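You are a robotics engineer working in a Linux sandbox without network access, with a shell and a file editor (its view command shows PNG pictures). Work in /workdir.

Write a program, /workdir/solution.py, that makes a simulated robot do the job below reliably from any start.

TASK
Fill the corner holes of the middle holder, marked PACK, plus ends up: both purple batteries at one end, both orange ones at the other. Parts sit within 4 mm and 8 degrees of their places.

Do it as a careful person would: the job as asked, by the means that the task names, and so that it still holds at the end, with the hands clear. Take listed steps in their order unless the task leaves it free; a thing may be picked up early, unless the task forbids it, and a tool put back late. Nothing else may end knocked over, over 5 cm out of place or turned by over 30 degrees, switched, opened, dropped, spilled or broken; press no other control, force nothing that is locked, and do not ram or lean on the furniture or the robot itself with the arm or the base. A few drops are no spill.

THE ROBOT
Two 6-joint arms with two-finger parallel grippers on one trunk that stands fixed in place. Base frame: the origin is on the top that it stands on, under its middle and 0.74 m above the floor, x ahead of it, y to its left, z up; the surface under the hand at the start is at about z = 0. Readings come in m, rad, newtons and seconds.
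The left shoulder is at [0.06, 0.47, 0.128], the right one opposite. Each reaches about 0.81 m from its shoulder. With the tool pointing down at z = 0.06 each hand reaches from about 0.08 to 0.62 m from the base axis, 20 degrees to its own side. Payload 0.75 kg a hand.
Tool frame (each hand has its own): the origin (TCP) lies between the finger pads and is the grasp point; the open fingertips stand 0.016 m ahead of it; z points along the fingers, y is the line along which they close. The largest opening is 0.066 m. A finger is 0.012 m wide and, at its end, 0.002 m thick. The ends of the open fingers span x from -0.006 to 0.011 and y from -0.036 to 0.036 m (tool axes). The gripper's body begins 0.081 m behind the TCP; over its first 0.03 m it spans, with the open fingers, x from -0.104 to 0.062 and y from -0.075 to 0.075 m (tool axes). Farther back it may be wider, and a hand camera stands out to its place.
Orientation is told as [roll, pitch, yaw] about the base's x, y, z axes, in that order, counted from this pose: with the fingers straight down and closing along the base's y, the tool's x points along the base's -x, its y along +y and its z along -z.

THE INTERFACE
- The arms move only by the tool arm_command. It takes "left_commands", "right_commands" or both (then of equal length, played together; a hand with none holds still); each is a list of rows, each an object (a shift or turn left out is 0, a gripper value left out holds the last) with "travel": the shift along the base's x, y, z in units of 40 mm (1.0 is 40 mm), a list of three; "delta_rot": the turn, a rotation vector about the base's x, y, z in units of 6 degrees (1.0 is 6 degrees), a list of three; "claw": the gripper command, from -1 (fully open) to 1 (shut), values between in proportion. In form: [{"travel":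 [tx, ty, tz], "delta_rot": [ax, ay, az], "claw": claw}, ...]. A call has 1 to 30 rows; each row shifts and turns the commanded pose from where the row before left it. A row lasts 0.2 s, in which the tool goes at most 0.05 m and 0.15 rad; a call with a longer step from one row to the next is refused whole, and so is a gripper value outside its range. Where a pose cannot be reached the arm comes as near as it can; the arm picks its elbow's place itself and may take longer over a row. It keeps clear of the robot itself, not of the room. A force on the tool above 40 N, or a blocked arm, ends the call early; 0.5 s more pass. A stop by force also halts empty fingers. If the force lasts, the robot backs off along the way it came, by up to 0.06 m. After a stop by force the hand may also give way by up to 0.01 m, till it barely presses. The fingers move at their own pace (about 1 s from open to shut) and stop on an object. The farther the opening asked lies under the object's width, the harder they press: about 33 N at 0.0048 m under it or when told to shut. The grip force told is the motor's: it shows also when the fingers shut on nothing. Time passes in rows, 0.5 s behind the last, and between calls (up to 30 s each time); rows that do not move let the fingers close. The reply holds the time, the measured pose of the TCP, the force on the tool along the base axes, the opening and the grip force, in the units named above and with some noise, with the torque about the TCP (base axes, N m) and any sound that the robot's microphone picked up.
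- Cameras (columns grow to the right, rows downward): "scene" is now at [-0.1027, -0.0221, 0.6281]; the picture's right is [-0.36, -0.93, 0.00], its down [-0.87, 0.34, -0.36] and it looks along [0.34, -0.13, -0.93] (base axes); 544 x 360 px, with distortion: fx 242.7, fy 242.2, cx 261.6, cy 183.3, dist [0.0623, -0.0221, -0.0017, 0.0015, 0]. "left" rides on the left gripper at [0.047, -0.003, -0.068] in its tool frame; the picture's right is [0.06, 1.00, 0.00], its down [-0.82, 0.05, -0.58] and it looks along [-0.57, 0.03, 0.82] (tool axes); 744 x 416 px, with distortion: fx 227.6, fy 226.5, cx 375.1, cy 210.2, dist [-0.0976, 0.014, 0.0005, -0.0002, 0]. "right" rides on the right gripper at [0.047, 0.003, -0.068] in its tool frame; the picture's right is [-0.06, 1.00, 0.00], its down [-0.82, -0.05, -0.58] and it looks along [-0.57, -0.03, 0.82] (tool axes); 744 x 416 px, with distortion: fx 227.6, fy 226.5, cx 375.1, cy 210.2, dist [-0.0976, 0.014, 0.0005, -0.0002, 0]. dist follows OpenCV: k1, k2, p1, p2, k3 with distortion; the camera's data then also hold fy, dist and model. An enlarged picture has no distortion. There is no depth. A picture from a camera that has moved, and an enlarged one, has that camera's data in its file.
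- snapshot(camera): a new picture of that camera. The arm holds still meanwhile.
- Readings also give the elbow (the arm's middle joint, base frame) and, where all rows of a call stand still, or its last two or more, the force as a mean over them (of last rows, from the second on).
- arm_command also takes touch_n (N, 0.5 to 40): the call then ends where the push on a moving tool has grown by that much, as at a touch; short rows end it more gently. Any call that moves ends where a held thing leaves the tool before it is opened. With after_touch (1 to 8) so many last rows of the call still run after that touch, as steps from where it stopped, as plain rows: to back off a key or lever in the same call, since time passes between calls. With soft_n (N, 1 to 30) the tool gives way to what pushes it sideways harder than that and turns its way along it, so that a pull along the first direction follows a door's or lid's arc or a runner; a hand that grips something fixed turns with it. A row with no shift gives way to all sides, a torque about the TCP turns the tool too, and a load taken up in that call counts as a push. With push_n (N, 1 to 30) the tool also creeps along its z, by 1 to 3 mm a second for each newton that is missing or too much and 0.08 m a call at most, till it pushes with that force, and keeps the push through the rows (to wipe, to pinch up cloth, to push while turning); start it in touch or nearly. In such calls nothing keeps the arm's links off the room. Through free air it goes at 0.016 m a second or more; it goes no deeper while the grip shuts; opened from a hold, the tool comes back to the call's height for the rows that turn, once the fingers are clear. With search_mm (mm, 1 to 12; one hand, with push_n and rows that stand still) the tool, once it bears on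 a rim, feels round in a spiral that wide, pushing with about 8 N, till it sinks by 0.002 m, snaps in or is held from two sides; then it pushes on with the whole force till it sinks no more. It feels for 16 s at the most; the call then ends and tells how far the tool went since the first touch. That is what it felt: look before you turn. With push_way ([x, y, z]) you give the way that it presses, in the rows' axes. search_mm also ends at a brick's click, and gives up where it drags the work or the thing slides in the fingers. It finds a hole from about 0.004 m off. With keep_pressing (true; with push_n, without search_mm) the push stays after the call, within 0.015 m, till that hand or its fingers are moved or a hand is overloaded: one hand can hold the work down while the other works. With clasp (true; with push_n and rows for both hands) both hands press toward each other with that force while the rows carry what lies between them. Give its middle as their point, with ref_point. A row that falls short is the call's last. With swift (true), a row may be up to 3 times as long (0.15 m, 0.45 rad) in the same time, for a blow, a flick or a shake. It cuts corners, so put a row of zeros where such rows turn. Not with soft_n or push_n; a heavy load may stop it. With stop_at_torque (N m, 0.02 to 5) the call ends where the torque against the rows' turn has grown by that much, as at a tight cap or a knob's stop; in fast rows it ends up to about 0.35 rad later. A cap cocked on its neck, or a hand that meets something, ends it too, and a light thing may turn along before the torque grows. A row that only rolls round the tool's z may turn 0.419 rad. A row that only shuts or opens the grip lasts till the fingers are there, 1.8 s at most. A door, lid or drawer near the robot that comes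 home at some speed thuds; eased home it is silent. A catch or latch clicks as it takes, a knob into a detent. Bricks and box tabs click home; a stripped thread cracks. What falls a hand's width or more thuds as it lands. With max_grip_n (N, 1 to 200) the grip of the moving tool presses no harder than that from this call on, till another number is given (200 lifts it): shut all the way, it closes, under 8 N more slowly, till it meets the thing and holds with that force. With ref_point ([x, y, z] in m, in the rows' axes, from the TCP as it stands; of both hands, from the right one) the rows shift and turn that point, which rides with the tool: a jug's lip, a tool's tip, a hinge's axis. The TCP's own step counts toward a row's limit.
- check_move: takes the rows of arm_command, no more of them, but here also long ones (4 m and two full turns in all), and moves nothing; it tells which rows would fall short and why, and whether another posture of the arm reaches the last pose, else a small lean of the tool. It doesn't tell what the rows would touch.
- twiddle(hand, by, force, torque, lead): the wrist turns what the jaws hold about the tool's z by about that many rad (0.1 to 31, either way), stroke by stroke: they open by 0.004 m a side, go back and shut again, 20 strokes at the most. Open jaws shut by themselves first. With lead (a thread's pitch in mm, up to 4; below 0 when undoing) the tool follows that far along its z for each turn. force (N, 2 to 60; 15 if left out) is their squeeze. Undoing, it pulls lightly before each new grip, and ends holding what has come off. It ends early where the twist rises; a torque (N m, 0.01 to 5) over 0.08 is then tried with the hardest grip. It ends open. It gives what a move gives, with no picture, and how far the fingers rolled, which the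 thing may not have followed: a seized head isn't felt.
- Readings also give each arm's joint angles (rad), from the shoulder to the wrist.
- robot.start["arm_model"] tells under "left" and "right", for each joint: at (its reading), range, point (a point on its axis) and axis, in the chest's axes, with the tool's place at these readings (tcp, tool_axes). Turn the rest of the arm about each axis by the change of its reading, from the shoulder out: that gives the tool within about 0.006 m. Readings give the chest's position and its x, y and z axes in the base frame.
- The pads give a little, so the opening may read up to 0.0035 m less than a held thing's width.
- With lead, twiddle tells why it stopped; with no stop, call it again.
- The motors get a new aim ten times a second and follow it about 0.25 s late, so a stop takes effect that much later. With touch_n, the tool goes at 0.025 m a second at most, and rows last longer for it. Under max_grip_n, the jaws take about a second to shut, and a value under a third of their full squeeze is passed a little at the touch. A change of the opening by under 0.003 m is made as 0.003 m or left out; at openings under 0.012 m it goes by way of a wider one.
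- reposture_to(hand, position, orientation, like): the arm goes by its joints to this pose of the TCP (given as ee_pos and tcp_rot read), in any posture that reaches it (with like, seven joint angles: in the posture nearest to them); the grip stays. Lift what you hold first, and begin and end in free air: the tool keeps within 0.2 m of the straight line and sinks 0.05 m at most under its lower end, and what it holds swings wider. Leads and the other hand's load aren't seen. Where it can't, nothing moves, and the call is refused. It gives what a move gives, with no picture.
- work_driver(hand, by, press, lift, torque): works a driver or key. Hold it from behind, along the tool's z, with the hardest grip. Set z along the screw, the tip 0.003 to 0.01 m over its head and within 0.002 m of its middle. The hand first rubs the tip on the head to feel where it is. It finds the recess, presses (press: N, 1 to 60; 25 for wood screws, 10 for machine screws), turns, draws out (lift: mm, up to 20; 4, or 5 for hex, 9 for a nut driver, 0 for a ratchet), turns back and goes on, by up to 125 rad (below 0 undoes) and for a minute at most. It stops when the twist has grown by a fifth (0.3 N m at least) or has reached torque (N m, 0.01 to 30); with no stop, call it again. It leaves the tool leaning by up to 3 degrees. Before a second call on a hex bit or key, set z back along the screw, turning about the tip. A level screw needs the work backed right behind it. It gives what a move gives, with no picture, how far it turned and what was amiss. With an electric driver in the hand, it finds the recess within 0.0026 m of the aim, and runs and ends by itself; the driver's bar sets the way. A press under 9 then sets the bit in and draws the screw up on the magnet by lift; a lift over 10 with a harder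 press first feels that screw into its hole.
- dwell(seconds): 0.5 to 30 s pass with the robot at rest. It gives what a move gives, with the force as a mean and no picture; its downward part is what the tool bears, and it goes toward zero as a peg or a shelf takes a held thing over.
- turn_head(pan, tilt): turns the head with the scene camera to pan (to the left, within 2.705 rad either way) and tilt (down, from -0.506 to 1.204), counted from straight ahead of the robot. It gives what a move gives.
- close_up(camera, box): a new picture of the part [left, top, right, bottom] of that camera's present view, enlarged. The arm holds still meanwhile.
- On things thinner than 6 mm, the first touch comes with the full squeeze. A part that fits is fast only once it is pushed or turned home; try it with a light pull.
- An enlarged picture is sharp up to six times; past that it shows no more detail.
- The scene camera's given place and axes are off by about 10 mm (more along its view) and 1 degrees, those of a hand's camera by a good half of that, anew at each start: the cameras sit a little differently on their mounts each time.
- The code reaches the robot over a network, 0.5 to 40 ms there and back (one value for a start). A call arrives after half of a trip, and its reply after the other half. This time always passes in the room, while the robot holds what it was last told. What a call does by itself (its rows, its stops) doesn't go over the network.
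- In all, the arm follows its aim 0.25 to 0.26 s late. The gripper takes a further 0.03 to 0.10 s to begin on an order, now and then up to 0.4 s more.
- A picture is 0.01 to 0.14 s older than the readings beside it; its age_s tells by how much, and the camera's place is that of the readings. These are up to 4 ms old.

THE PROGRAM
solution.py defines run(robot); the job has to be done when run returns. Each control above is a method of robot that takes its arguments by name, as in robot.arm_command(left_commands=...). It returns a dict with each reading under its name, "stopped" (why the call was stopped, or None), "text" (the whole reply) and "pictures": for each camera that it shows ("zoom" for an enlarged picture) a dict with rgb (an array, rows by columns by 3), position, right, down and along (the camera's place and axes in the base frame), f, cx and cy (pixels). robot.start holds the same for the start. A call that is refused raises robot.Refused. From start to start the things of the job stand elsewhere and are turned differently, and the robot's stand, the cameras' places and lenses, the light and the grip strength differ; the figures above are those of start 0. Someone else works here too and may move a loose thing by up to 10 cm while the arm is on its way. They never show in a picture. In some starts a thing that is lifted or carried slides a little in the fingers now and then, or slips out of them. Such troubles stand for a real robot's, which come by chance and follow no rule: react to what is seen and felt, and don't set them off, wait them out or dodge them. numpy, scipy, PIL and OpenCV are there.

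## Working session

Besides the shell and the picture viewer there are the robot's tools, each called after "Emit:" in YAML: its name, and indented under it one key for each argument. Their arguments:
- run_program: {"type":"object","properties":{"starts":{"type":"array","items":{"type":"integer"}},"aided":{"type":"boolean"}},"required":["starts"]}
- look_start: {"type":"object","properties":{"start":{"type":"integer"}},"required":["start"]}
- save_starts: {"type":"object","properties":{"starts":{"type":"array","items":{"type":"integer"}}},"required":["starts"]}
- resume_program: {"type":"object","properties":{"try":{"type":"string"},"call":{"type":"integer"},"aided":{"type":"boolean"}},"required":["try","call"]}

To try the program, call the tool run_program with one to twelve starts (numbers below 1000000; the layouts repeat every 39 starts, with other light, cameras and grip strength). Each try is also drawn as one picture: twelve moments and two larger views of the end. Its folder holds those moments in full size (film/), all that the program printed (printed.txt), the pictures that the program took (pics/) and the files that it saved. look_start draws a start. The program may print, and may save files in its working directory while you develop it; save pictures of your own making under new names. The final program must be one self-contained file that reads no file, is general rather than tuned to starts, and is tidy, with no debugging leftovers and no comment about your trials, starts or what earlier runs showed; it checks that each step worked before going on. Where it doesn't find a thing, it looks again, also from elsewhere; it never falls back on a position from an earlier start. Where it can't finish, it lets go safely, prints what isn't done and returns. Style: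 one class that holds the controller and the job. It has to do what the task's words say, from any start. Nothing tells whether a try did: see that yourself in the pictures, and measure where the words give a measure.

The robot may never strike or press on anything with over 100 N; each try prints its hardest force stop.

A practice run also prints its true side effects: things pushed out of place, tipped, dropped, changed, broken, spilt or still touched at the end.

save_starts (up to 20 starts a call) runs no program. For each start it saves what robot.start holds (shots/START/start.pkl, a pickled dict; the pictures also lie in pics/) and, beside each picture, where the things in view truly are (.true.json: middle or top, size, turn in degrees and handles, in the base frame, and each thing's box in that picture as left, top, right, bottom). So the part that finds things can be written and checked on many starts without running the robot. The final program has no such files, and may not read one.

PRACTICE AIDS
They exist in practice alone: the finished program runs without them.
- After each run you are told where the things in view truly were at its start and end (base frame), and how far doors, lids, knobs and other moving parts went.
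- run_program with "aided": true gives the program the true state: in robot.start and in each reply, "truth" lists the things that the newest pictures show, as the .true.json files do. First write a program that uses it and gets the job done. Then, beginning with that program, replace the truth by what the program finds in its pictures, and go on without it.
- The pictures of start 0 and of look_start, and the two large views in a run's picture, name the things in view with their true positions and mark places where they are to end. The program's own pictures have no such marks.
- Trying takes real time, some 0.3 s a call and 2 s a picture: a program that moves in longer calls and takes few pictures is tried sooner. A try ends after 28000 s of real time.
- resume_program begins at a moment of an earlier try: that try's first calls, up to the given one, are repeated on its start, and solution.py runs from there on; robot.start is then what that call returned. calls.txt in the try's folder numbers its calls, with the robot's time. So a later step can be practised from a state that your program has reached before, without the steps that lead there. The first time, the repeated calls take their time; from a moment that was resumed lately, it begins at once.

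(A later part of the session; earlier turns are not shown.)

```bash
cd /workdir && cat src/40_job.py src/90_run.py
```

```text
    # ------------------------------------------------------------ knowing where things are

    def survey(self):
        """Move the arms aside and find the holders and batteries with the head camera."""
        for hand in self.hands:
            self.park(hand)
        self.note(self.robot.turn_head(pan=0.0, tilt=1.204))
        width, height = np.array(self.lenses["scene"]["rgb"].shape[1::-1]) // 3
        tiles = [self.picture("scene", [int(v) for v in (left, top, left + width, top + height)])
                 for top in (height // 2, height // 2 + height - 2) for left in (2, width, 2 * width - 2)]
        plan = plan_view(tiles, np.array([-0.1, -0.58]), np.array([0.55, 0.58]), 0.0009)
        self.balance("scene", plan)
        self.holders = seek_holders(plan, np.array([0.2, 0.0]), np.array([0.28, 0.5]))[:3]
        self.batteries = find_batteries(plan, self.holders)
        places = clutter(plan)
        for holder in self.holders:
            places = places[np.linalg.norm(places - holder.xy, axis=1) > 0.1]
        for battery in self.batteries:
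            places = places[np.linalg.norm(places - middle_of(battery)[:2], axis=1) > 0.05]
        self.clutter = places[(places[:, 0] > 0.2) & (abs(places[:, 1]) < 0.52)]
        if not self.sees_all():
            self.look_around()
        self.name_pack()

    def sees_all(self):
        colours = [battery.colour for battery in self.batteries]
        return len(self.holders) >= 3 and all(colours.count(colour) >= 2 for colour in COLOURS)

    def look_around(self):
        """Search with the hand cameras, from the far side, for what the head does not see."""
        for x, y, yaw in ((0.2, 0.06, 2.6), (0.2, 0.28, 2.6), (0.06, 0.2, 1.0), (0.3, 0.2, 0.0)):
            for hand in self.hands:
                if not self.sees_all() and self.hover(hand, [x, y * hand.side, 0.22], -yaw * hand.side):
                    self.set_grip(hand, self.OPEN)
                    place = self.pose(hand)[0] * [1, 1, 0]
                    self.notice(self.look(hand, place, 0.25), place, 0.2)
                    self.park(hand)

    def notice(self, view, place, reach):
        """Take over the things that a hand camera shows round a place; returns the batteries."""
        holders = seek_holders(view, place, reach, 0.55)
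        for holder in holders:
            known = min(self.holders, key=lambda old: np.linalg.norm(old.xy - holder.xy), default=None)
            if known and np.linalg.norm(known.xy - holder.xy) < 0.12:
                known.xy, known.yaw = holder.xy, known.yaw + wrap(holder.yaw - known.yaw, np.pi)
            else:
                self.holders.append(holder)
        seen = [battery for battery in find_batteries(view, holders or self.holders)
                if np.linalg.norm((middle_of(battery) - place)[:2]) < reach]
        for battery in seen:
            self.forget(battery, 0.055)
        self.batteries += seen
        return seen

    def forget(self, battery, within):
        """Strike the known battery nearest to this one from the list."""
        known = nearest(self.batteries, battery, within)
        self.batteries = [other for other in self.batteries if other is not known]

    def name_pack(self):
        """PACK is the holder between the other two. Each colour gets the end nearer to its batteries."""
        if len(self.holders) >= 3:
            three = self.holders[:3]
            pack = min(three, key=lambda one: sum(np.linalg.norm(one.xy - other.xy) for other in three))
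        else:
            pack = self.pack and next((one for one in self.holders
                                       if np.linalg.norm(one.xy - self.pack.xy) < 0.12), None)
        if not pack:
            raise RuntimeError("did not find the three holders")
        before = self.pack.yaw if self.pack else pack.yaw
        pack.yaw, self.pack = before + wrap(pack.yaw - before, np.pi), pack
        if not self.wanted:
            side = sum(base_to_holder(pack, battery.foot)[0] * (1 if battery.colour == COLOURS[0] else -1)
                       for battery in self.batteries)
            self.wanted = {hole: COLOURS[int(HOLES[hole, 0] * side < 0) if side else hole // 4] for hole in CORNERS}

    def seat_of(self, hole):
        """The battery that belongs in a corner hole, as it stands there."""
        foot = holder_to_base(self.pack, HOLES[hole]) * [1, 1, 0] + FLOOR * UP
        return new_battery(self.wanted[hole], foot, UP, TOP - FLOOR)

    def next_hole(self, colour):
        """The free hole of this colour that lies farthest from the trunk."""
        free = [hole for hole in CORNERS if self.wanted[hole] == colour and hole not in self.filled]
        return max(free, key=lambda hole: self.seat_of(hole).foot[0], default=None)

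    def next_battery(self):
        """The loose battery to take next: one on PACK first, one that gave trouble last."""
        seated = {hole: nearest(self.batteries, self.seat_of(hole), 0.016) for hole in self.filled}
        self.filled = {hole for hole, battery in seated.items() if battery}
        loose = [battery for battery in self.batteries if self.next_hole(battery.colour) is not None
                 and not any(battery is other for other in seated.values())]

        def rank(battery):
            middle = middle_of(battery)
            on_pack = np.all(abs(base_to_holder(self.pack, middle)[:2]) < TOP_HALF + 0.004)
            tries = sum(np.linalg.norm((middle - place)[:2]) < 0.03 for place in self.troubles)
            return tries - 3 * on_pack + (battery.score < 0.5) + 0.5 * (not is_upright(battery))

        return min(loose, key=rank, default=None)

    def free_place(self, hand):
        """A bare spot in easy reach, as far from everything as a slanting hand needs."""
        taken = np.vstack([self.clutter] + [middle_of(battery)[:2] for battery in self.batteries]
                          + [holder_to_base(holder, HOLES * 1.8)[:, :2] for holder in self.holders])
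        spots = np.array([[x, y * hand.side] for x in np.arange(0.2, 0.39, 0.02) for y in np.arange(0.0, 0.3, 0.02)])
        spots = spots[abs(np.linalg.norm(spots - hand.shoulder, axis=1) - 0.38) < 0.1]
        room = np.linalg.norm(spots[:, None] - taken, axis=2).min(1)
        way = np.linalg.norm(spots - self.pose(hand)[0][:2], axis=1)
        return spots[np.argmax(np.minimum(room, 0.17) - 0.1 * way)]

    # ------------------------------------------------------------ taking a battery

    def sight(self, hand, battery, doubt=(0.04, 0.006), margin=0.013):
        """Measure a resting battery with the hand camera."""
        view = self.look(hand, ends_of(battery), margin)
        found = fit_battery(view, battery, doubt, 0.004)
        if found.score < 0.7:
            again = nearest(find_batteries(view, self.holders), battery, 0.03)
            if again and is_upright(again) == is_upright(battery):
                shift = pixels(view, middle_of(again))
                shift = on_level(view, shift, middle_of(battery)[2]) - middle_of(battery)
                guess = new_battery(battery.colour, battery.foot + shift, battery.axis, battery.hidden)
                found = max(found, fit_battery(view, guess, doubt, 0.003), key=lambda fit: fit.score)
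        if found.score < 0.45:
            raise RuntimeError(f"lost sight of the {battery.colour} battery")
        return self.adopt(hand, found)

    def inspect(self, hand, battery):
        """Hover over where the head saw a battery and find out how it and its neighbours rest."""
        self.set_grip(hand, self.OPEN)
        place = middle_of(battery) * [1, 1, 0]
        if not self.hover(hand, place + self.HOVER * UP, 0.0):
            raise RuntimeError(f"found no way to the {battery.colour} battery")
        view = self.look(hand, place + TOP * UP, 0.085)
        battery = nearest(self.notice(view, place, 0.11), battery, 0.11)
        if not battery:
            raise RuntimeError("the battery is no longer where the head saw it")
        found = fit_battery(view, battery, (0.07, 0.01), 0.004)
        if found.score < 0.4:
            raise RuntimeError(f"cannot make out how the {battery.colour} battery rests")
        found = self.adopt(hand, found)
        self.notice(found.view, place, 0.11)
        self.forget(found, 0.02)
        return found

    def grip_pose(self, battery, grip):
        """The tool's pose for a grip; its yaw counts from the way a lying battery's minus end points."""
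        if is_upright(battery):
            return battery.foot + self.GRIP_HEIGHT * UP, tool_axes(grip.yaw)
        axes = tool_axes(bearing(-battery.axis) + grip.yaw, grip.tilt)
        tips = middle_of(battery) + grip.along * battery.axis + (0.005 * np.sin(grip.tilt) - RADIUS + 0.002) * UP
        return tips - TIP_AHEAD * axes[:, 2], axes

    def approach(self, hand, battery, grips):
        """Go over the battery for the grip that leaves most room; returns that grip, or None."""
        def merit(grip):
            place, axes = self.grip_pose(battery, grip)
            room = min(self.room((place + rise * UP, axes), grip.opening + 0.002) for rise in (0.0, 0.015, 0.03))
            turned = np.linalg.norm(rotvec_of(axes @ FINGERS_DOWN.T))
            return min(room, 0.016) - 0.001 * turned if room > 0.001 else -1.0

        for value, grip in sorted(((merit(grip), grip) for grip in grips), key=lambda entry: -entry[0]):
            place, axes = self.grip_pose(battery, grip)
            if value > -1.0 and self.travel(hand, (place + 0.045 * UP, axes), [(place, axes)]):
                return grip
        return None

    def grasp(self, hand, battery, grip):
        """Come down round the battery under the camera's eye, and shut the fingers on it."""
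        self.set_grip(hand, grip.opening)
        for rise, within in ((0.027, 0.003), (0.0, 0.0022)):
            for _ in range(4):
                place, axes = self.grip_pose(battery, grip)
                self.move(hand, place + rise * UP, axes, 0.008)
                battery = self.sight(hand, battery)
                miss = self.grip_pose(battery, grip)[0] + rise * UP - self.pose(hand)[0]
                if abs(miss).max() < within:
                    break
            if abs(miss).max() > 0.005:
                raise RuntimeError(f"could not bring the fingers round the {battery.colour} battery")
        place, axes = self.pose(hand)
        self.set_grip(hand, 0.0)
        if not -0.005 < self.opening(hand) - grip.width < 0.003:
            raise RuntimeError(f"the fingers did not shut squarely on the {battery.colour} battery")
        middle, axis = (middle_of(battery) - place) @ axes * [1, 0, 1], battery.axis @ axes
        axis = unit(axis * [1, 0, 1]) if grip.width < LENGTH else axis
        hand.held = new_battery(battery.colour, middle - LENGTH / 2 * axis, axis)
        self.rise(hand, battery.hidden + 0.012, 0.004)

    def track_held(self, hand, view, hidden=0.0):
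        """Measure the battery in the fingers anew, as it may have slid."""
        view = self.from_tool(hand, view)
        found = fit_held(view, hand.held, 0.0015, hidden, 0.5)
        if found.score < 0.75:
            fits = [fit_held(view, guess, 0.003, hidden) for guess in slipped(hand.held)]
            found = max([found] + fits, key=lambda fit: fit.score)
        if found.score > 0.5:
            hand.held = found
        return found.score > 0.5

    def check_held(self, hand):
        return self.track_held(hand, self.look(hand, ends_of(self.carried(hand)), 0.018))

    def let_go(self, hand, opening):
        self.set_grip(hand, opening)
        hand.held = None
        self.rise(hand, 0.04, 0.006)

    def set_down(self, hand):
        """Put the held battery on a free spot: standing if the grip allows that, else lying."""
        spot = self.free_place(hand)
        across = bearing(spot - hand.shoulder) + np.pi / 2 * hand.side
        standing = hand.held.axis[2] < -0.45
        for yaw in across + np.radians([0, 180, -45, 45, -90, 90, -135, 135]):
            axes = tool_axes(yaw)
            axis = axes @ hand.held.axis
            axes = turn(swing(axis, UP if standing else unit(axis * [1, 1, 0]))) @ axes
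            place = np.r_[spot, LENGTH / 2 if standing else RADIUS] - axes @ middle_of(hand.held)
            if self.travel(hand, (place + 0.018 * UP, axes), [(place, axes)]):
                break
        else:
            raise RuntimeError("found no way to a free spot")
        if standing and self.check_held(hand):
            self.steer(hand, np.zeros(3), swing(self.carried(hand).axis, UP))
        self.lower_to_touch(hand, 0.05)
        self.let_go(hand, min(self.opening(hand) + 0.02, self.OPEN))

    def stand_up(self, hand, battery):
        """Stand a lying battery on its minus end; where there is no room for that, lay it in the open."""
        slanting = [new_grip(self.STRADDLE, tilt=self.SLANT, along=0.003)]
        for _ in range(2):
            grip = self.approach(hand, battery, slanting)
            if grip:
                battery = self.sight(hand, battery, margin=0.025)
                if shows_plus(battery):
                    break
            battery = new_battery(battery.colour, ends_of(battery)[1], -battery.axis)
        else:
            yaws = (0.0, np.pi)
            grip = self.approach(hand, battery, [new_grip(self.LOOSE, yaw, along=along) for yaw in yaws
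                                                 for along in (0.0, -0.014, 0.014)]
                                 + [new_grip(self.OPEN, yaw - np.pi / 2, width=LENGTH) for yaw in yaws])
            if not grip:
                raise RuntimeError(f"there is no room for the fingers round the {battery.colour} battery")
            battery = self.sight(hand, battery, margin=0.025)
        self.grasp(hand, battery, grip)
        self.set_down(hand)

    def take(self, hand, battery):
        """Take a standing battery by its plus end."""
        grip = self.approach(hand, battery, [new_grip(self.STRADDLE, yaw) for yaw in np.radians(range(0, 360, 15))])
        if not grip:
            raise RuntimeError(f"there is no room for the hand round the {battery.colour} battery")
        battery = self.sight(hand, battery, margin=0.025)
        if not shows_plus(battery):
            raise RuntimeError(f"the {battery.colour} battery does not show its plus end")
        self.grasp(hand, battery, grip)
        if not self.check_held(hand):
            raise RuntimeError("cannot make out the battery in the fingers")

    # ------------------------------------------------------------ filling a hole

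    def measure_pack(self, hand, view, reach):
        """Fit PACK in a hand camera's view, searching within reach if it is not where it was."""
        found = fit_holder(view, self.pack, (0.05, 0.01), 0.003)
        if found.score < 0.6:
            for guess in seek_holders(view, self.pack.xy, reach, 0.35)[:2]:
                guess.yaw = self.pack.yaw + wrap(guess.yaw - self.pack.yaw, np.pi)
                found = max(found, fit_holder(view, guess, (0.07, 0.01), 0.004), key=lambda fit: fit.score)
        if found.score < 0.4:
            raise RuntimeError("lost sight of PACK")
        found = self.adopt(hand, found)
        self.pack.xy, self.pack.yaw = found.xy, found.yaw

    def watch(self, hand, hole):
        """Where the held battery's foot is from the middle of a hole's rim, and the battery's axis."""
        points = np.vstack([holder_to_base(self.pack, HOLES), ends_of(self.carried(hand))])
        view = self.look(hand, points, 0.014)
        self.measure_pack(hand, view, 0.03)
        if not self.track_held(hand, view, max(TOP - self.carried(hand).foot[2], 0.0)):
            raise RuntimeError("cannot make out the battery in the fingers")
        battery = self.carried(hand)
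        return battery.foot - holder_to_base(self.pack, HOLES[hole]), battery.axis

    def carry_over(self, hand, hole):
        """Bring the held battery over its hole, with the fingers closing along the holder."""
        for _ in range(3):
            rim = holder_to_base(self.pack, HOLES[hole])
            square = wrap(self.pack.yaw - np.pi / 2, np.pi)
            for yaw in square + np.radians([0, 25, -25, 180, 155, 205, 50, -50]):
                axes = turn(swing(tool_axes(yaw) @ hand.held.axis, UP)) @ tool_axes(yaw)
                high, low = (rim + rise * UP - axes @ hand.held.foot for rise in (0.049, FLOOR - TOP))
                if (gap_to_trunk(low + BODY_POINTS @ axes.T) > 0.005
                        and self.travel(hand, (high, axes), [(low, axes)])):
                    break
            else:
                raise RuntimeError("found no way to PACK")
            self.measure_pack(hand, self.look(hand, np.r_[self.pack.xy, TOP], 0.1), 0.11)
            if np.linalg.norm(holder_to_base(self.pack, HOLES[hole]) - rim) < 0.03:
                return
        raise RuntimeError("PACK does not stay in its place")

    def line_up(self, hand, hole, frame):
        """Hold the battery leaning, with its low edge just over the hole."""
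        leaning = turn(self.LEAN * frame[1]) @ UP
        goal, within = np.array([-0.003, 0.0, 0.006]), np.array([0.0018, 0.0007, 0.002])
        battery = self.carried(hand)
        foot, axis = battery.foot - holder_to_base(self.pack, HOLES[hole]), battery.axis
        if foot[2] > 0.03:
            self.steer(hand, np.r_[-foot[:2], 0.0], step=0.01)
            self.steer(hand, (goal + 0.008 * UP) @ frame - foot * UP, swing(axis, leaning), 0.008)
        for tries in range(12):
            foot, axis = self.watch(hand, hole)
            miss, spin = goal - frame @ foot, swing(axis, leaning)
            crooked = np.linalg.norm(spin) > 0.04
            if np.all(abs(miss) < within * (1 + 0.08 * tries)) and not crooked:
                return foot
            self.steer(hand, (miss * (abs(miss) > 0.7 * within)) @ frame, spin * crooked, 0.003)
        raise RuntimeError("could not hold the battery still over its hole")

    def thread(self, hand, hole):
        """Dip the leaning battery's low edge into the hole and right it there; True once it is in."""
        toward = unit(np.r_[hand.shoulder - self.seat_of(hole).foot[:2], 0.0])
        frame = np.array([toward, np.cross(UP, toward), UP])
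        foot = self.line_up(hand, hole, frame)
        for ahead, depth, righted, needed in ((-0.003, 0.001, 0.0, -0.0025), (0.0005, 0.004, 0.15, 0.0005),
                                              (0.0005, 0.009, 0.5, 0.004)):
            shift = (np.array([ahead, 0.0, -depth]) - frame @ foot) * [1, 0, 1] @ frame
            self.steer(hand, shift, -righted * self.LEAN * frame[1])
            foot, _ = self.watch(hand, hole)
            if -foot[2] < needed or abs(frame[1] @ foot) > 0.0022:
                return False
        return True

    def seat(self, hand, hole):
        """Lower the threaded battery to the bottom of its hole and let go."""
        foot, axis = self.carried(hand).foot - holder_to_base(self.pack, HOLES[hole]), self.carried(hand).axis
        self.steer(hand, -foot - 0.014 * UP, swing(axis, UP))
        for _ in range(4):
            foot, axis = self.watch(hand, hole)
            deepest = min(TOP - FLOOR - 0.002, hand.held.foot[2] - TIP_AHEAD - 0.005)
            if foot[2] < 0.0025 - deepest:
                return self.let_go(hand, self.LOOSE)
            self.steer(hand, (-foot[2] - deepest) * UP, step=0.003)
        raise RuntimeError("the battery does not go down in its hole")

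    def confirm(self, hand, hole):
        """See from above that the hole holds its battery, down, upright and with the plus end up."""
        seat = self.seat_of(hole)
        view = self.look(hand, np.vstack([holder_to_base(self.pack, HOLES), ends_of(seat)]), 0.016)
        self.measure_pack(hand, view, 0.03)
        seat, view = self.seat_of(hole), self.placed(hand, view)
        found = fit_battery(view, seat, (0.002, 0.004), 0.002)
        miss = found.foot - seat.foot - (found.view.eye - view.eye)
        if found.score < 0.45 or abs(miss).max() > 0.003 or not shows_plus(found):
            raise RuntimeError(f"the {seat.colour} battery does not sit in its hole")
        self.filled.add(hole)

    def insert(self, hand):
        hole = self.next_hole(hand.held.colour)
        self.carry_over(hand, hole)
        for _ in range(6):
            if self.thread(hand, hole):
                self.seat(hand, hole)
                return self.confirm(hand, hole)
            self.rise(hand, TOP + 0.009 - self.carried(hand).foot[2], 0.003)
        raise RuntimeError("the battery did not find its hole")

    # ------------------------------------------------------------ the job

    def reaches(self, hand, place):
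        return 0.1 < np.linalg.norm(place[:2] - hand.shoulder) < 0.575

    def bring(self, battery):
        """Take one battery a step further: into its hole if it stands, else onto its foot."""
        seat = self.seat_of(self.next_hole(battery.colour))
        tries = sum(np.linalg.norm((middle_of(battery) - place)[:2]) < 0.03 for place in self.troubles[:-1])
        hands = [hand for hand in self.hands if self.reaches(hand, middle_of(battery))]
        hands.sort(key=lambda hand: (not self.reaches(hand, seat.foot),
                                     np.linalg.norm(np.array([battery.foot, seat.foot])[:, :2] - hand.shoulder)))
        if not hands:
            raise RuntimeError(f"the {battery.colour} battery is out of reach")
        hand = hands[tries // 2 % len(hands)]
        battery = self.inspect(hand, battery)
        for hole in set(CORNERS) - self.filled:
            if battery.hidden and nearest([battery], self.seat_of(hole), 0.006):
                return self.confirm(hand, hole)
        if not is_upright(battery):
            return self.stand_up(hand, battery)
        self.take(hand, battery)
        if self.reaches(hand, seat.foot):
            self.insert(hand)
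        else:
            self.set_down(hand)

    def recover(self, hand):
        """After a setback: draw the hand up and set down what it still holds."""
        if hand.held and self.opening(hand) < RADIUS:
            hand.held = None
        if not hand.held and self.pose(hand)[0][2] < 0.1 and RADIUS < self.opening(hand) < self.LOOSE - 0.004:
            self.set_grip(hand, self.LOOSE)
        if self.pose(hand)[0][2] < 0.1:
            self.rise(hand, 0.045, 0.005)
        if hand.held:
            self.set_down(hand)
        hand.lean, hand.offset = np.eye(3), np.zeros(3)

    def attempt(self, step, *arguments):
        """Try a step; tell what went wrong instead of raising it."""
        try:
            return step(*arguments)
        except (RuntimeError, self.robot.Refused) as trouble:
            print("Setback:", trouble)
            return False

    def one_round(self):
        """Look at the table and deal with one battery; True once nothing is left to do."""
        for hand in self.hands:
            if not hand.calibrated:
                self.calibrate(hand)
                self.park(hand)
        self.survey()
        battery = self.next_battery()
        if len(self.filled) == len(CORNERS):
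            return True
        if not battery:
            raise RuntimeError("found no battery for the holes that are still empty")
        self.troubles.append(middle_of(battery))
        self.bring(battery)
        return None

    def work(self):
        for hand in self.hands:
            self.attempt(self.park, hand)
        for _ in range(self.ROUNDS):
            outcome = self.attempt(self.one_round)
            if outcome:
                print("Done: all four corner holes of PACK hold their batteries, plus ends up.")
                return
            for hand in self.hands if outcome is False else ():
                any(self.attempt(self.recover, hand) is None for _ in range(3))
        for hand in self.hands:
            self.attempt(self.park, hand)
        missing = [self.wanted[hole] for hole in self.wanted if hole not in self.filled] or ["any"]
        print("Not done: no battery is seated in the corner holes for:", ", ".join(missing))


def run(robot):
    BatteryPacker(robot).work()
```

```bash
cd /workdir && cat dev/devlog.py dev/job.py dev/off.py build.sh mont.py
```

```text
import time, traceback, builtins
np.set_printoptions(precision=1,suppress=True,linewidth=200)
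LOG=open('log.txt','w')
def log(*a): builtins.print(*a,file=LOG,flush=True)
def mm(v): return np.round(np.asarray(v,float)*1e3,1)
class Dev(BatteryPacker):
    def __init__(s,robot):
        super().__init__(robot); s.n=0; s.depth=0; s.stats=[]; s.last=None
    def show(s,v,*items,tag=''):
        im=np.clip(v.rgb[...,::-1],0,255).astype(np.uint8).copy()
        for vv,seg in items:
            for q in edge_frame(vv,seg)[0]:
                if abs(q).max()<5000: cv2.circle(im,tuple(np.int32(q*16).tolist()),8,(0,255,0),-1,cv2.LINE_AA,4)
        cv2.putText(im,f'{s.n} {tag}',(4,16),0,0.55,(255,255,255),1)
        cv2.imwrite(f'dbg_{s.n:03d}.jpg',im); s.n+=1; return f'#{s.n-1}'
    def sb(s,b,v=None): v=v or b.view; return v,battery_outline(v.eye,b.foot,b.axis,b.hidden)
    def look(s,*a): s.last=super().look(*a); return s.last
    def tell(s,b): return f"{b.colour[0]}{'S' if is_upright(b) else 'L'}{'h' if b.hidden else ''} {mm(middle_of(b))} {getattr(b,'score',0):.2f}"
    def st(s,h): return f"lean {np.degrees(rotvec_of(h.lean))} dz {h.offset[2]*1e3:.1f}"
    def balance(s,c,v):
        super().balance(c,v)
        if c=='scene': s.plan=v
    def survey(s):
        try: super().survey()
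        finally:
            log(f"== t {s.reading['t']:.0f} survey",s.show(s.plan,*[s.sb(b,s.plan) for b in s.batteries]),[(mm(h.xy).tolist(),round(np.degrees(h.yaw))) for h in s.holders],[s.tell(b) for b in s.batteries],len(s.clutter),s.filled)
    def inspect(s,h,b):
        log('inspect',h.name,s.tell(b))
        b=super().inspect(h,b); log('  found',s.show(b.view,s.sb(b),tag='inspect'),s.tell(b),s.st(h),[s.tell(o) for o in s.batteries]); return b
    def sight(s,h,b,*a,**k):
        b=super().sight(h,b,*a,**k); p,R=s.pose(h)
        log('  sight',s.show(b.view,s.sb(b),tag='sight'),s.tell(b),'in tool',mm((middle_of(b)-p)@R),s.st(h)); return b
    def approach(s,h,b,g):
        g=super().approach(h,b,g); log('  grip',g and (round(np.degrees(g.yaw)),round(np.degrees(g.tilt)),g.along,g.opening,round(s.room(s.grip_pose(b,g),g.opening)*1e3))); return g
    def check_held(s,h):
        r=super().check_held(h); v=s.from_tool(h,s.last)
        log('  held',s.show(v,s.sb(h.held,v),tag='held'),r,mm(h.held.foot),np.degrees(h.held.axis[:2]),round(getattr(h.held,'score',0),2),s.opening(h)); return r
    def adopt(s,h,f):
        if hasattr(f,'xy'): s.hs=f.score
        return super().adopt(h,f)
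    def watch(s,h,hole):
        foot,axis=super().watch(h,hole)
        t=unit(np.r_[h.shoulder-s.seat_of(hole).foot[:2],0]); F=np.array([t,np.cross(UP,t),UP]); v=s.from_tool(h,s.last)
        log('   ',traceback.extract_stack()[-2].name[:7],s.show(v,s.sb(h.held,v),(s.placed(h,v),holder_to_base(s.pack,HOLDER_OUTLINE)),tag='watch'),'foot',mm(F@foot),'ax',np.degrees(F@axis)[:2],'H',mm(s.pack.xy),f'{np.degrees(s.pack.yaw):.1f} {s.hs:.2f}','held',mm(h.held.foot),f'{np.degrees(h.held.axis[0]):.1f} {h.held.score:.2f}','F',F@np.array(s.reading[h.name+'_ft_force']))
        return foot,axis
    def thread(s,h,hole):
        r=super().thread(h,hole); s.stats.append('+' if r else '-'); log('  thread',r); return r
    def confirm(s,h,hole):
        try: super().confirm(h,hole)
        finally: v=s.placed(h,s.last); log('  confirm',s.show(v,s.sb(s.seat_of(hole),v),tag='confirm'),s.filled)
    def set_down(s,h):
        log('  set_down',mm(s.free_place(h))); s.stats.append('D'); return super().set_down(h)
    def attempt(s,step,*a):
        try: return step(*a)
        except (RuntimeError,s.robot.Refused) as e:
            log('SETBACK',e,s.last and s.show(s.last,tag='setback'),[f.name for f in traceback.extract_tb(e.__traceback__)]); print('Setback:',str(e)[:150]); s.stats.append('!'); return False
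def run(robot):
    s=Dev(robot); s.work(); print(''.join(s.stats))
import pickle,glob,sys,json
for f in sorted(glob.glob('/workdir/src/[12]*.py')): exec(open(f).read())
sys.path.insert(0,'/workdir'); from mont import mont
np.set_printoptions(precision=2,suppress=True,linewidth=180)
def view_of(p,gain=None):
    rgb=p['rgb'].astype(np.float32)
    if gain is not None: rgb=rgb*gain
    ax=Rotation.from_matrix(np.array([p['right'],p['down'],p['along']])).as_matrix()
    return SimpleNamespace(rgb=rgb,f=p['f'],centre=np.array([p['cx'],p['cy']]),axes=ax,eye=np.array(p['position']))
def tool_pose(l,h): return np.array(l[h+'_ee_pos']),Rotation.from_euler('xyz',l[h+'_tcp_rot']).as_matrix()@FINGERS_DOWN
def in_tool(v,p,R): return moved(moved(v,None,-p),R.T,0,np.zeros(3))
def draw(v,seg,ok=None,im=None):
    im=np.clip(v.rgb[...,::-1],0,255).astype(np.uint8).copy() if im is None else im
    m,n=edge_frame(v,seg)
    for k,q in enumerate(m):
        if abs(q).max()<5000: cv2.circle(im,tuple(np.int32(q*16).tolist()),16,(0,255,0) if ok is None or ok[k] else (0,0,255),-1,cv2.LINE_AA,4)
    return im
def bout(b,v=None): v=v or b.view; return battery_outline(v.eye,b.foot,b.axis,b.hidden)
def load_view(png,balance=False):
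    j=json.load(open(png[:-4]+'.json')); j['rgb']=cv2.imread(png)[...,::-1]
    v=view_of(j)
    if balance: v.rgb*=TABLE_RGB/np.median(v.rgb.reshape(-1,3)[::7],axis=0)
    return v
def given_mount(start,name):
    s=pickle.load(open(f'/workdir/shots/{start}/start.pkl','rb'))
    arm=arm_chain(s['arm_model'][name],np.array(s['chest position'])); p=s['pictures'][name]
    cam=Rotation.from_matrix([p[k] for k in ("right","down","along")]).as_matrix()
    return arm.tool.T@(p['position']-arm.tcp),cam@arm.tool
#!/bin/bash
cd /workdir
if [ -n "$1" ]; then cat $(ls src/*.py | grep -v 90_) dev/devlog.py "$@" > solution.py; else cat src/*.py > solution.py; fi
python3 -m py_compile solution.py && wc -l solution.py
import sys,cv2,numpy as np
def mont(ims,cols,scale=1.0):
    h=max(i.shape[0] for i in ims); w=max(i.shape[1] for i in ims)
    rows=(len(ims)+cols-1)//cols
    M=np.zeros((rows*h,cols*w,3),np.uint8)
    for k,i in enumerate(ims):
        M[k//cols*h:k//cols*h+i.shape[0],k%cols*w:k%cols*w+i.shape[1]]=i
    if scale!=1: M=cv2.resize(M,None,fx=scale,fy=scale,interpolation=cv2.INTER_AREA if scale<1 else cv2.INTER_CUBIC)
    return M
if __name__=='__main__':
    out,cols,scale=sys.argv[1],int(sys.argv[2]),float(sys.argv[3])
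    cv2.imwrite(out,mont([cv2.imread(f) for f in sys.argv[4:]],cols,scale))
```

```bash
cd /workdir && ls runs/015_start1 | head -20 && ls runs/015_start1/pics | wc -l && cat runs/015_start1/log.txt | cut -c1-210 | head -120
```

```text
calls.txt
dbg_000.jpg
dbg_001.jpg
dbg_002.jpg
dbg_003.jpg
dbg_004.jpg
dbg_005.jpg
dbg_006.jpg
dbg_007.jpg
dbg_008.jpg
dbg_009.jpg
dbg_010.jpg
dbg_011.jpg
dbg_012.jpg
dbg_013.jpg
dbg_014.jpg
dbg_015.jpg
dbg_016.jpg
dbg_017.jpg
dbg_018.jpg
430
== t 23 survey #0 [([107.0, -219.0], 90), ([105.5, 298.5], 90), ([105.5, 40.5], 90)] ['pS [162.6 -60.7  25.2] 0.98', 'pS [106.9  23.9  55.3] 0.67', 'oS [237.6 118.4  25.2] 0.95', 'oS [ -6.5 115.2  25.2] 0.96'] 
inspect left pS [106.9  23.9  55.3] 0.67
  found #1 pS [113.3  32.4  55.2] 0.90 lean [ 1.6 -2.5  0. ] dz -1.5 ['pS [162.6 -60.7  25.2] 0.98', 'oS [237.6 118.4  25.2] 0.95', 'oS [ -6.5 115.2  25.2] 0.96']
  grip (0, 0, 0.0, 0.032, 32)
  sight #2 pS [111.1  31.2  55.2] 0.98 in tool [ 4.1  0.6 65.7] lean [ 1.4 -1.8 -0. ] dz -4.5
  sight #3 pS [111.2  31.8  55.2] 0.99 in tool [ 0.7  2.  53.5] lean [ 1.4 -1.7 -0. ] dz -4.2
  sight #4 pS [111.3  31.9  55.2] 0.99 in tool [-0.2 -0.1 48.9] lean [ 1.4 -1.7 -0. ] dz -4.3
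  sight #5 pS [111.2  31.5  55.2] 0.89 in tool [-0.3 -0.7 23.2] lean [ 1.4 -1.6 -0. ] dz -4.3
  held #6 True [ 0.1  0.  46.9] [-1.7  0. ] 0.75 0.013
    line_up #7 foot [-7.6  2.3 15.4] ax [14.9  2.3] H [109.7  49.8] 93.8 0.96 held [-0.2 -0.  47.6] 0.2 0.56 F [-8.1  0.1 -0.9]
    line_up #8 foot [-2.2 -0.4  7. ] ax [15.5 -0.3] H [110.1  48.8] 93.7 0.93 held [-0.2 -0.  48. ] -0.1 0.62 F [-7.6 -0.1 -0.9]
    thread #9 foot [-3.2 -1.2  1.3] ax [15.8 -0.2] H [110.2  48.3] 93.8 0.94 held [-0.3 -0.  47.9] 0.0 0.64 F [-0.9  1.2  5.5]
    thread #10 foot [-1.4  0.8 -8.1] ax [13.5 -2.1] H [111.6  52.5] 95.0 0.91 held [ 0.2 -0.1 49.4] -1.7 0.67 F [ 6.7  0.1 -0.8]
    thread #11 foot [-0.2  3.8 -7.1] ax [  5.7 -10. ] H [108.9  53.6] 95.2 0.89 held [ 2.7 -0.1 46.8] -9.2 0.72 F [ 6.8 -0.  -0.7]
  thread False
    line_up #12 foot [-0.   1.8  6.7] ax [ 4.6 -7.3] H [108.8  53.1] 94.4 0.93 held [ 1.1  0.1 45.7] -6.7 0.75 F [-0.4 -0.8 -4.5]
    line_up #13 foot [-6.7 -1.8  7.5] ax [15.3  6.6] H [109.1  54.5] 94.2 0.95 held [-0.5 -0.1 48.5] -0.2 0.65 F [-7.8  0.  -1.3]
    line_up #14 foot [-3.  -1.   6.4] ax [15.4  0.1] H [109.3  54.1] 94.3 0.94 held [-0.8 -0.1 49.6] -0.7 0.72 F [-6.1  0.7 -2.5]
    line_up #15 foot [-2.  -0.5  6.1] ax [15.2 -0.1] H [109.7  53.6] 94.4 0.94 held [-0.9 -0.1 49.8] -0.7 0.71 F [-7.1 -0.2 -1.7]
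    thread #16 foot [-3.8 -0.2 -0. ] ax [15.7 -0.2] H [109.9  53.7] 94.4 0.92 held [-1.  -0.1 50. ] -0.8 0.70 F [-1.5 -0.5  2.1]
    thread #17 foot [-0.9  0.7 -6.3] ax [13.2 -1.7] H [108.2  57. ] 94.7 0.91 held [ 0.6 -0.1 49.5] -2.2 0.64 F [ 5.6 -0.1 -0.3]
    thread #18 foot [-0.2  1.1 -8.1] ax [ 6.3 -1.9] H [107.2  57.4] 95.1 0.91 held [ 0.5 -0.3 49.4] -2.0 0.76 F [ 6.9  0.4 -0.5]
  thread True
    seat #19 foot [  0.2   0.1 -15.4] ax [-0.6 -0.6] H [107.  58.] 95.7 0.90 held [ 0.7 -0.1 49. ] -1.9 0.75 F [ 7.1 -0.2 -0.9]
    seat #20 foot [ -0.3   0.7 -21. ] ax [-0.3  0.7] H [107.4  55.9] 94.9 0.86 held [ 0.5  0.  47.9] -0.9 0.66 F [-1.7 -0.8  2.9]
    seat #21 foot [ -0.1  -0.2 -24.7] ax [-0.2  2.1] H [107.2  55.4] 94.8 0.84 held [-0.6 -0.1 47.7] 0.5 0.64 F [-1.  -0.3  2.5]
  confirm #22 {0}
== t 80 survey #23 [([107.0, -219.0], 90), ([105.5, 298.5], 90), ([105.5, 48.0], 90)] ['pS [162.5 -60.6  25.2] 0.99', 'pSh [120.7  18.   28.2] 0.78', 'oS [237.7 118.4  25.2] 0.97', 'oS [ -6.6 115.   25.2] 0.97'
inspect right pS [162.5 -60.6  25.2] 0.99
  found #24 pS [175.3 -51.5  25.2] 0.84 lean [ 0.2 -0.1 -0. ] dz 6.2 ['oS [237.7 118.4  25.2] 0.97', 'oS [ -6.6 115.   25.2] 0.97', 'pSh [139.2  32.7  28.2] 0.93']
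  grip (0, 0, 0.0, 0.032, 46)
  sight #25 pS [170.  -51.2  25.2] 0.96 in tool [ 5.6 -2.4 64.5] lean [-0.1  0.6 -0. ] dz 1.5
  sight #26 pS [171.  -51.9  25.2] 1.00 in tool [ 0.9 -0.8 50.2] lean [-0.1  0.8 -0. ] dz 2.2
  sight #27 pS [171.3 -52.1  25.2] 0.94 in tool [-0.3  0.8 24.3] lean [-0.1  0.9  0. ] dz 1.9
  held #28 True [-0.2  0.2 47.9] [ 0.  -0.3] 0.81 0.013
    line_up #29 foot [-6.5 -1.5 16.5] ax [14.8 -1.3] H [116.8  55.2] 86.4 0.69 held [-0.2  0.1 47.8] 0.1 0.64 F [-8.8 -0.2 -1.6]
    line_up #30 foot [-2.6 -0.2  7.1] ax [15.1 -1.1] H [116.7  55.7] 86.5 0.68 held [-0.2  0.1 48. ] -0.1 0.66 F [-2.3  0.7  2.6]
    thread #31 foot [-2.4 -0.   0.7] ax [15.3 -1.3] H [116.8  55.1] 86.5 0.66 held [-0.2  0.1 47.8] 0.1 0.63 F [-0.8 -0.5  3.4]
    thread #32 foot [-1.6 -0.1  0.5] ax [13.9 -1.2] H [116.6  55.5] 86.5 0.67 held [-0.1  0.1 47.5] 0.1 0.62 F [7.  0.7 6.1]
  thread False
    line_up #33 foot [ 0.5 -0.4  3.3] ax [12.6 -1.1] H [116.4  54.7] 86.9 0.67 held [-0.1  0.1 47.6] 0.1 0.69 F [ 1.3  0.6 -3.2]
    line_up #34 foot [-4.   0.4  5.7] ax [14.9 -0.6] H [116.1  54.6] 86.9 0.68 held [-0.1  0.1 47.5] 0.2 0.70 F [-9.  -0.4 -2. ]
    thread #35 foot [-4.   0.8  1.6] ax [15.6 -0.5] H [116.5  54.9] 86.9 0.66 held [-0.2  0.1 47.6] 0.1 0.63 F [-1.8  0.6  2.1]
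    thread #36 foot [-1.1 -1.4 -6.5] ax [13.4  1.7] H [117.1  52.6] 87.4 0.65 held [ 0.5  0.2 49.3] -1.8 0.52 F [ 5.4 -0.5 -1.3]
    thread #37 foot [-0.3 -1.  -8.7] ax [6.  1.2] H [115.   49.9] 88.0 0.62 held [ 0.   0.2 48. ] -0.3 0.59 F [ 6.9 -1.  -0.5]
  thread True
SETBACK cannot make out the battery in the fingers #38 ['attempt', 'one_round', 'bring', 'insert', 'seat', 'watch', 'watch']
  set_down [300. -80.]
  held #39 True [ 0.   0.1 47.1] [ 0.3 -0.1] 0.7 0.013
== t 148 survey #40 [([107.0, -219.0], 90), ([105.5, 298.5], 90), ([104.0, 42.0], 96)] ['pS [294.  -83.8  25.2] 0.94', 'pSh [121.4  12.7  28.2] 0.79', 'oS [237.4 118.3  25.2] 0.99', 'oS [ -6.6 115.1  25.2] 0.98
inspect right pS [294.  -83.8  25.2] 0.94
  found #41 pS [301.5 -75.2  25.2] 0.99 lean [-0.1  1.2  0. ] dz -0.0 ['pSh [121.4  12.7  28.2] 0.79', 'oS [237.4 118.3  25.2] 0.99', 'oS [ -6.6 115.1  25.2] 0.98']
  grip (0, 0, 0.0, 0.032, 106)
  sight #42 pS [301.8 -74.2  25.2] 1.00 in tool [ 2.  -1.2 67.8] lean [-0.1  0.8  0. ] dz 0.8
  sight #43 pS [301.8 -74.5  25.2] 1.00 in tool [-1.  -0.3 51.5] lean [-0.1  0.8  0. ] dz 0.7
  sight #44 pS [302.  -74.8  25.2] 0.96 in tool [ 0.1  1.1 22.1] lean [-0.1  0.8  0. ] dz 1.2
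  held #45 True [ 0.5 -0.3 46.3] [-0.   0.4] 0.85 0.013
    line_up #46 foot [-4.6  1.5 12.2] ax [15.  -1.3] H [115.7  49.5] 88.7 0.68 held [ 0.4 -0.3 46.5] -0.1 0.75 F [-8.3  0.3 -1.9]
    line_up #47 foot [-3.9  1.5  8.2] ax [15.3 -1.6] H [115.9  49.8] 88.7 0.66 held [ 0.4 -0.3 46.3] -0.1 0.73 F [2.3 0.5 1. ]
    line_up #48 foot [-4.   0.4  6.7] ax [15.2 -1.7] H [115.7  49.7] 88.7 0.64 held [ 0.4 -0.3 46.3] -0.0 0.73 F [-0.8  0.6  2.7]
    thread #49 foot [-2.5  0.2 -0.1] ax [15.8 -1.6] H [115.9  50.2] 88.6 0.58 held [ 0.4 -0.2 46.4] -0.1 0.65 F [-1.6  0.3  5.8]
    thread #50 foot [-1.   0.  -6.8] ax [13.2 -1.7] H [114.8  46.1] 90.0 0.57 held [ 0.3 -0.2 46.3] 0.2 0.54 F [ 6.1 -0.6 -0.7]
    thread #51 foot [-0.5 -0.3 -8.8] ax [ 6.3 -1. ] H [112.7  45.7] 89.5 0.53 held [ 0.2 -0.2 46.2] 0.4 0.62 F [ 6.2  0.5 -0.6]
  thread True
SETBACK cannot make out the battery in the fingers #52 ['attempt', 'one_round', 'bring', 'insert', 'seat', 'watch', 'watch']
  set_down [300. -80.]
  held #53 True [ 0.5 -0.2 46.3] [-0.   0.3] 0.78 0.013
== t 203 survey #54 [([107.0, -219.0], 90), ([105.5, 298.5], 90), ([101.0, 37.5], 96)] ['pS [297.7 -83.3  25.2] 0.95', 'pSh [118.3   7.5  28.2] 0.80', 'oS [237.7 118.4  25.2] 0.95', 'oS [ -6.6 115.3  25.2] 0.97
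inspect left oS [237.7 118.4  25.2] 0.95
  found #55 oS [244.3 128.7  25.2] 0.92 lean [ 2.8 -1.4  0. ] dz -0.4 ['pS [297.7 -83.3  25.2] 0.95', 'pSh [118.3   7.5  28.2] 0.80', 'oS [ -6.6 115.3  25.2] 0.97']
  grip (0, 0, 0.0, 0.032, 106)
  sight #56 oS [244.  126.5  25.2] 0.97 in tool [ 0.9  2.5 68.1] lean [ 1.9 -1.5  0. ] dz -2.6
  sight #57 oS [243.6 126.4  25.2] 0.99 in tool [-0.3  0.5 50.4] lean [ 1.7 -1.3  0. ] dz -2.4
  sight #58 oS [244.1 126.4  25.2] 0.96 in tool [-0.8 -0.5 23.9] lean [ 1.8 -1.3  0. ] dz -2.4
  held #59 True [-0.  -0.6 47.4] [-0.1  1.3] 0.9 0.0132
    line_up #60 foot [-4.3  0.6 14.7] ax [14.9  0.5] H [108.5  45.5] 98.1 0.89 held [ 0.  -0.6 47.5] -0.2 0.86 F [-8.2 -1.  -0.8]
    line_up #61 foot [-2.4  0.6  5.6] ax [15.1  0.4] H [108.9  45.1] 98.1 0.87 held [ 0.  -0.5 47.5] -0.3 0.86 F [-1.2  1.   2.4]
    thread #62 foot [-2.8  0.3 -0.3] ax [15.3  0.5] H [108.9  44.8] 98.1 0.85 held [-0.  -0.6 47.5] -0.1 0.83 F [1.9 0.9 7.7]
    thread #63 foot [-1.6  0.1 -0.9] ax [14.1  0.3] H [108.7  46.2] 98.1 0.84 held [ 0.2 -0.7 47.4] -0.4 0.84 F [ 2.3  0.1 -1. ]
    thread #64 foot [ -1.2   0.3 -14.4] ax [ 5.5 -0.6] H [108.4  50.9] 98.5 0.83 held [ 1.  -0.7 47.1] -1.1 0.76 F [ 5.9 -0.1 -1.2]
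  thread True
    seat #65 foot [  0.4   0.4 -14.1] ax [ 0.2 -0.2] H [108.1  50.6] 98.4 0.81 held [ 0.7 -0.7 47.2] -0.7 0.81 F [ 6.1 -0.3 -0.3]
    seat #66 foot [ -1.    0.9 -23. ] ax [ 0.3 -0.4] H [108.1  49.2] 98.0 0.78 held [ 1.1 -0.7 47.1] -1.1 0.79 F [-0.  -0.3  2.7]
  confirm #67 {0, 4}
== t 239 survey #68 [([107.0, -219.0], 90), ([105.5, 298.5], 90), ([102.5, 42.0], 96)] ['pS [297.6 -83.4  25.2] 0.96', 'pSh [119.2  12.7  28.2] 0.79', 'oS [ -6.6 115.1  25.2] 0.98', 'oSh [115.2  72.4  28.2] 0.9
inspect left oS [ -6.6 115.1  25.2] 0.98
  found #69 oS [ -5.8 125.5  25.2] 0.96 lean [ 1.1 -1.7  0. ] dz -6.2 ['pS [297.6 -83.4  25.2] 0.96', 'pSh [119.2  12.7  28.2] 0.79', 'oSh [115.2  72.4  28.2] 0.92']
  grip (0, 0, 0.0, 0.032, 19)
  sight #70 oS [ -3.5 124.8  25.2] 0.91 in tool [ 0.2  1.7 72.6] lean [ 1.  -2.1  0. ] dz -3.4
  sight #71 oS [ -3.7 124.7  25.2] 0.93 in tool [-0.4  1.8 51.5] lean [ 1.  -1.9  0. ] dz -3.7
  sight #72 oS [ -3.2 124.4  25.2] 0.81 in tool [-0.  -2.7 23.7] lean [ 1.  -1.9  0. ] dz -3.2
  sight #73 oS [ -3.3 123.7  25.2] 0.79 in tool [ 0.  -3.  20.5] lean [ 1.  -1.9  0. ] dz -3.8
  sight #74 oS [ -3.6 123.9  25.2] 0.82 in tool [ 0.4  0.7 22.4] lean [ 1.1 -1.9  0. ] dz -3.7
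  held #75 True [ 0.9 -0.8 48.6] [-0.   1.6] 0.81 0.0132
    line_up #76 foot [-4.  -0.7 18.1] ax [14.8  0.7] H [109.1  51.8] 97.9 0.69 held [ 1.  -0.8 48.7] -0.0 0.85 F [-6.9 -0.4 -0.5]
    line_up #77 foot [-3.6 -0.7  4.8] ax [15.   0.8] H [109.4  51.9] 98.0 0.62 held [ 1.  -0.7 48.6] -0.0 0.74 F [-1.6  0.4  2.4]
    thread #78 foot [-3.7 -0.7  0.1] ax [15.2  0.9] H [109.6  51.1] 98.0 0.59 held [ 0.9 -0.7 48.6] 0.1 0.74 F [0.7 1.  6.1]
    thread #79 foot [-2.  -0.2 -0.7] ax [13.7  0.8] H [109.5  50.8] 98.1 0.60 held [ 0.9 -0.6 48.6] 0.0 0.74 F [3.2 0.8 6.2]
    thread #80 foot [-1.9  0.5 -0. ] ax [ 6.8 -0.2] H [108.5  50.6] 98.0 0.58 held [ 1.8 -0.3 46.5] -0.7 0.76 F [ 7.9  0.  17. ]
  thread False
    line_up #81 foot [-1.8 -0.2 -0.2] ax [5.5 0.3] H [109.  56.] 97.9 0.58 held [ 1.1 -0.3 46.6] -0.1 0.76 F [-1.6  1.  -0.5]
    line_up #82 foot [-1.6 -0.4  4.6] ax [14.   0.4] H [110.5  56.9] 98.0 0.63 held [ 1.2 -0.3 46.6] -0.2 0.73 F [-6.7 -0.1 -0.9]
    thread #83 foot [-1.4 -0.6 -0.6] ax [14.2  0.3] H [110.3  55.7] 98.0 0.60 held [ 1.2 -0.4 46.6] -0.2 0.76 F [3.  0.7 6.7]
    thread #84 foot [-1.3 -0.6 -0.5] ax [12.7  0.2] H [110.1  55.5] 98.0 0.59 held [ 1.2 -0.3 46.6] -0.1 0.78 F [7.5 1.3 8.4]
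    thread #85 foot [-1.4  0.4 -0.6] ax [7.4 2.3] H [109.7  53.5] 98.0 0.56 held [ 0.2 -0.6 44. ] 2.3 0.73 F [ 7.6  0.8 17. ]
  thread False
    line_up #86 foot [-0.3 -0.8 -0.1] ax [5.5 3.6] H [110.6  57.9] 97.6 0.56 held [-0.8 -0.8 44.3] 3.2 0.77 F [ 2.1 -0.2 -2.3]
    line_up #87 foot [-3.  -1.9  4.4] ax [14.6  0.4] H [111.3  56.8] 97.6 0.59 held [-0.8 -0.6 44.3] 3.1 0.74 F [-6.6  0.3 -1.1]
    line_up #88 foot [-2.2  0.7  4.4] ax [14.4  0.3] H [111.7  56.9] 97.6 0.56 held [-0.8 -0.5 44.2] 3.2 0.76 F [-3.7  0.2 -3.3]
    thread #89 foot [-2.4  0.9  0.6] ax [14.8  0.3] H [111.5  56.8] 97.7 0.55 held [-0.8 -0.6 44.3] 3.2 0.76 F [-1.1  0.1  2.9]
    thread #90 foot [-1.5  0.5 -0.5] ax [12.8  0.2] H [111.4  56.5] 97.7 0.54 held [-0.8 -0.6 44.3] 3.2 0.74 F [3.8 1.1 4.5]
    thread #91 foot [-1.4  1.7  0. ] ax [ 6.  -3.2] H [110.1  56.4] 97.7 0.52 held [ 1.8 -0.2 41.3] 0.1 0.77 F [ 8.5  1.  16.7]
  thread False
    line_up #92 foot [-0.4  0.8 -0.2] ax [ 4.5 -2.3] H [109.9  59.8] 97.7 0.51 held [ 0.6 -0.2 41.5] 1.2 0.78 F [ 2.   0.7 -3.8]
    line_up #93 foot [-4.  -0.6  6.5] ax [14.4  0.4] H [110.6  60.7] 97.7 0.59 held [ 0.6 -0.1 41.4] 1.2 0.80 F [-7.  -0.6 -1.4]
    thread #94 foot [-2.8  0.2 -0.3] ax [14.6  0.6] H [110.5  60. ] 97.8 0.55 held [ 0.5 -0.2 41.6] 1.3 0.76 F [ 1.2 -0.5  8.3]
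    thread #95 foot [-2.8  0.2 -0.3] ax [13.6  0.5] H [110.5  59.6] 97.8 0.55 held [ 0.5 -0.2 41.5] 1.3 0.79 F [ 6.8  0.9 10.5]
  thread False
    line_up #96 foot [ 0.5 -0.5  0.9] ax [12.2  0.4] H [109.7  62.2] 97.1 0.58 held [ 0.6 -0.2 41.4] 1.2 0.79 F [-1.1  0.8 -4.9]
    line_up #97 foot [-5.6  0.2  8.5] ax [15.1  0.2] H [109.7  62.6] 97.1 0.59 held [ 0.6 -0.1 41.4] 1.2 0.82 F [-6.4  0.  -0.6]
```

```bash
cd /workdir && R=runs/015_start1; python3 mont.py /tmp/m.png 2 1 $R/dbg_008.jpg $R/dbg_011.jpg $R/dbg_030.jpg $R/dbg_038.jpg $R/dbg_061.jpg $R/dbg_078.jpg; ls $R/pics | head -12; head -30 $R/calls.txt | cut -c1-200
```

```text
000_left.json
000_left.png
000_right.json
000_right.png
000_scene.json
000_scene.png
009_zoom.json
009_zoom.png
016_zoom.json
016_zoom.png
021_zoom.json
021_zoom.png
1 0.1 s check_move
2 2.0 s arm_command
3 2.0 s check_move
4 6.0 s arm_command
5 6.7 s arm_command
6 6.7 s check_move
7 10.1 s arm_command
8 10.1 s close_up
9 10.4 s check_move
10 13.7 s arm_command
11 14.4 s arm_command
12 14.5 s check_move
13 17.8 s arm_command
14 17.8 s close_up
15 18.1 s check_move
16 21.4 s arm_command
17 22.6 s turn_head
18 22.6 s close_up
19 22.7 s close_up
20 22.7 s close_up
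21 22.7 s close_up
22 22.7 s close_up
23 22.8 s close_up
24 24.8 s arm_command
25 24.9 s check_move
26 29.2 s arm_command
27 29.2 s close_up
28 31.9 s check_move
29 33.0 s arm_command
30 33.0 s close_up
```

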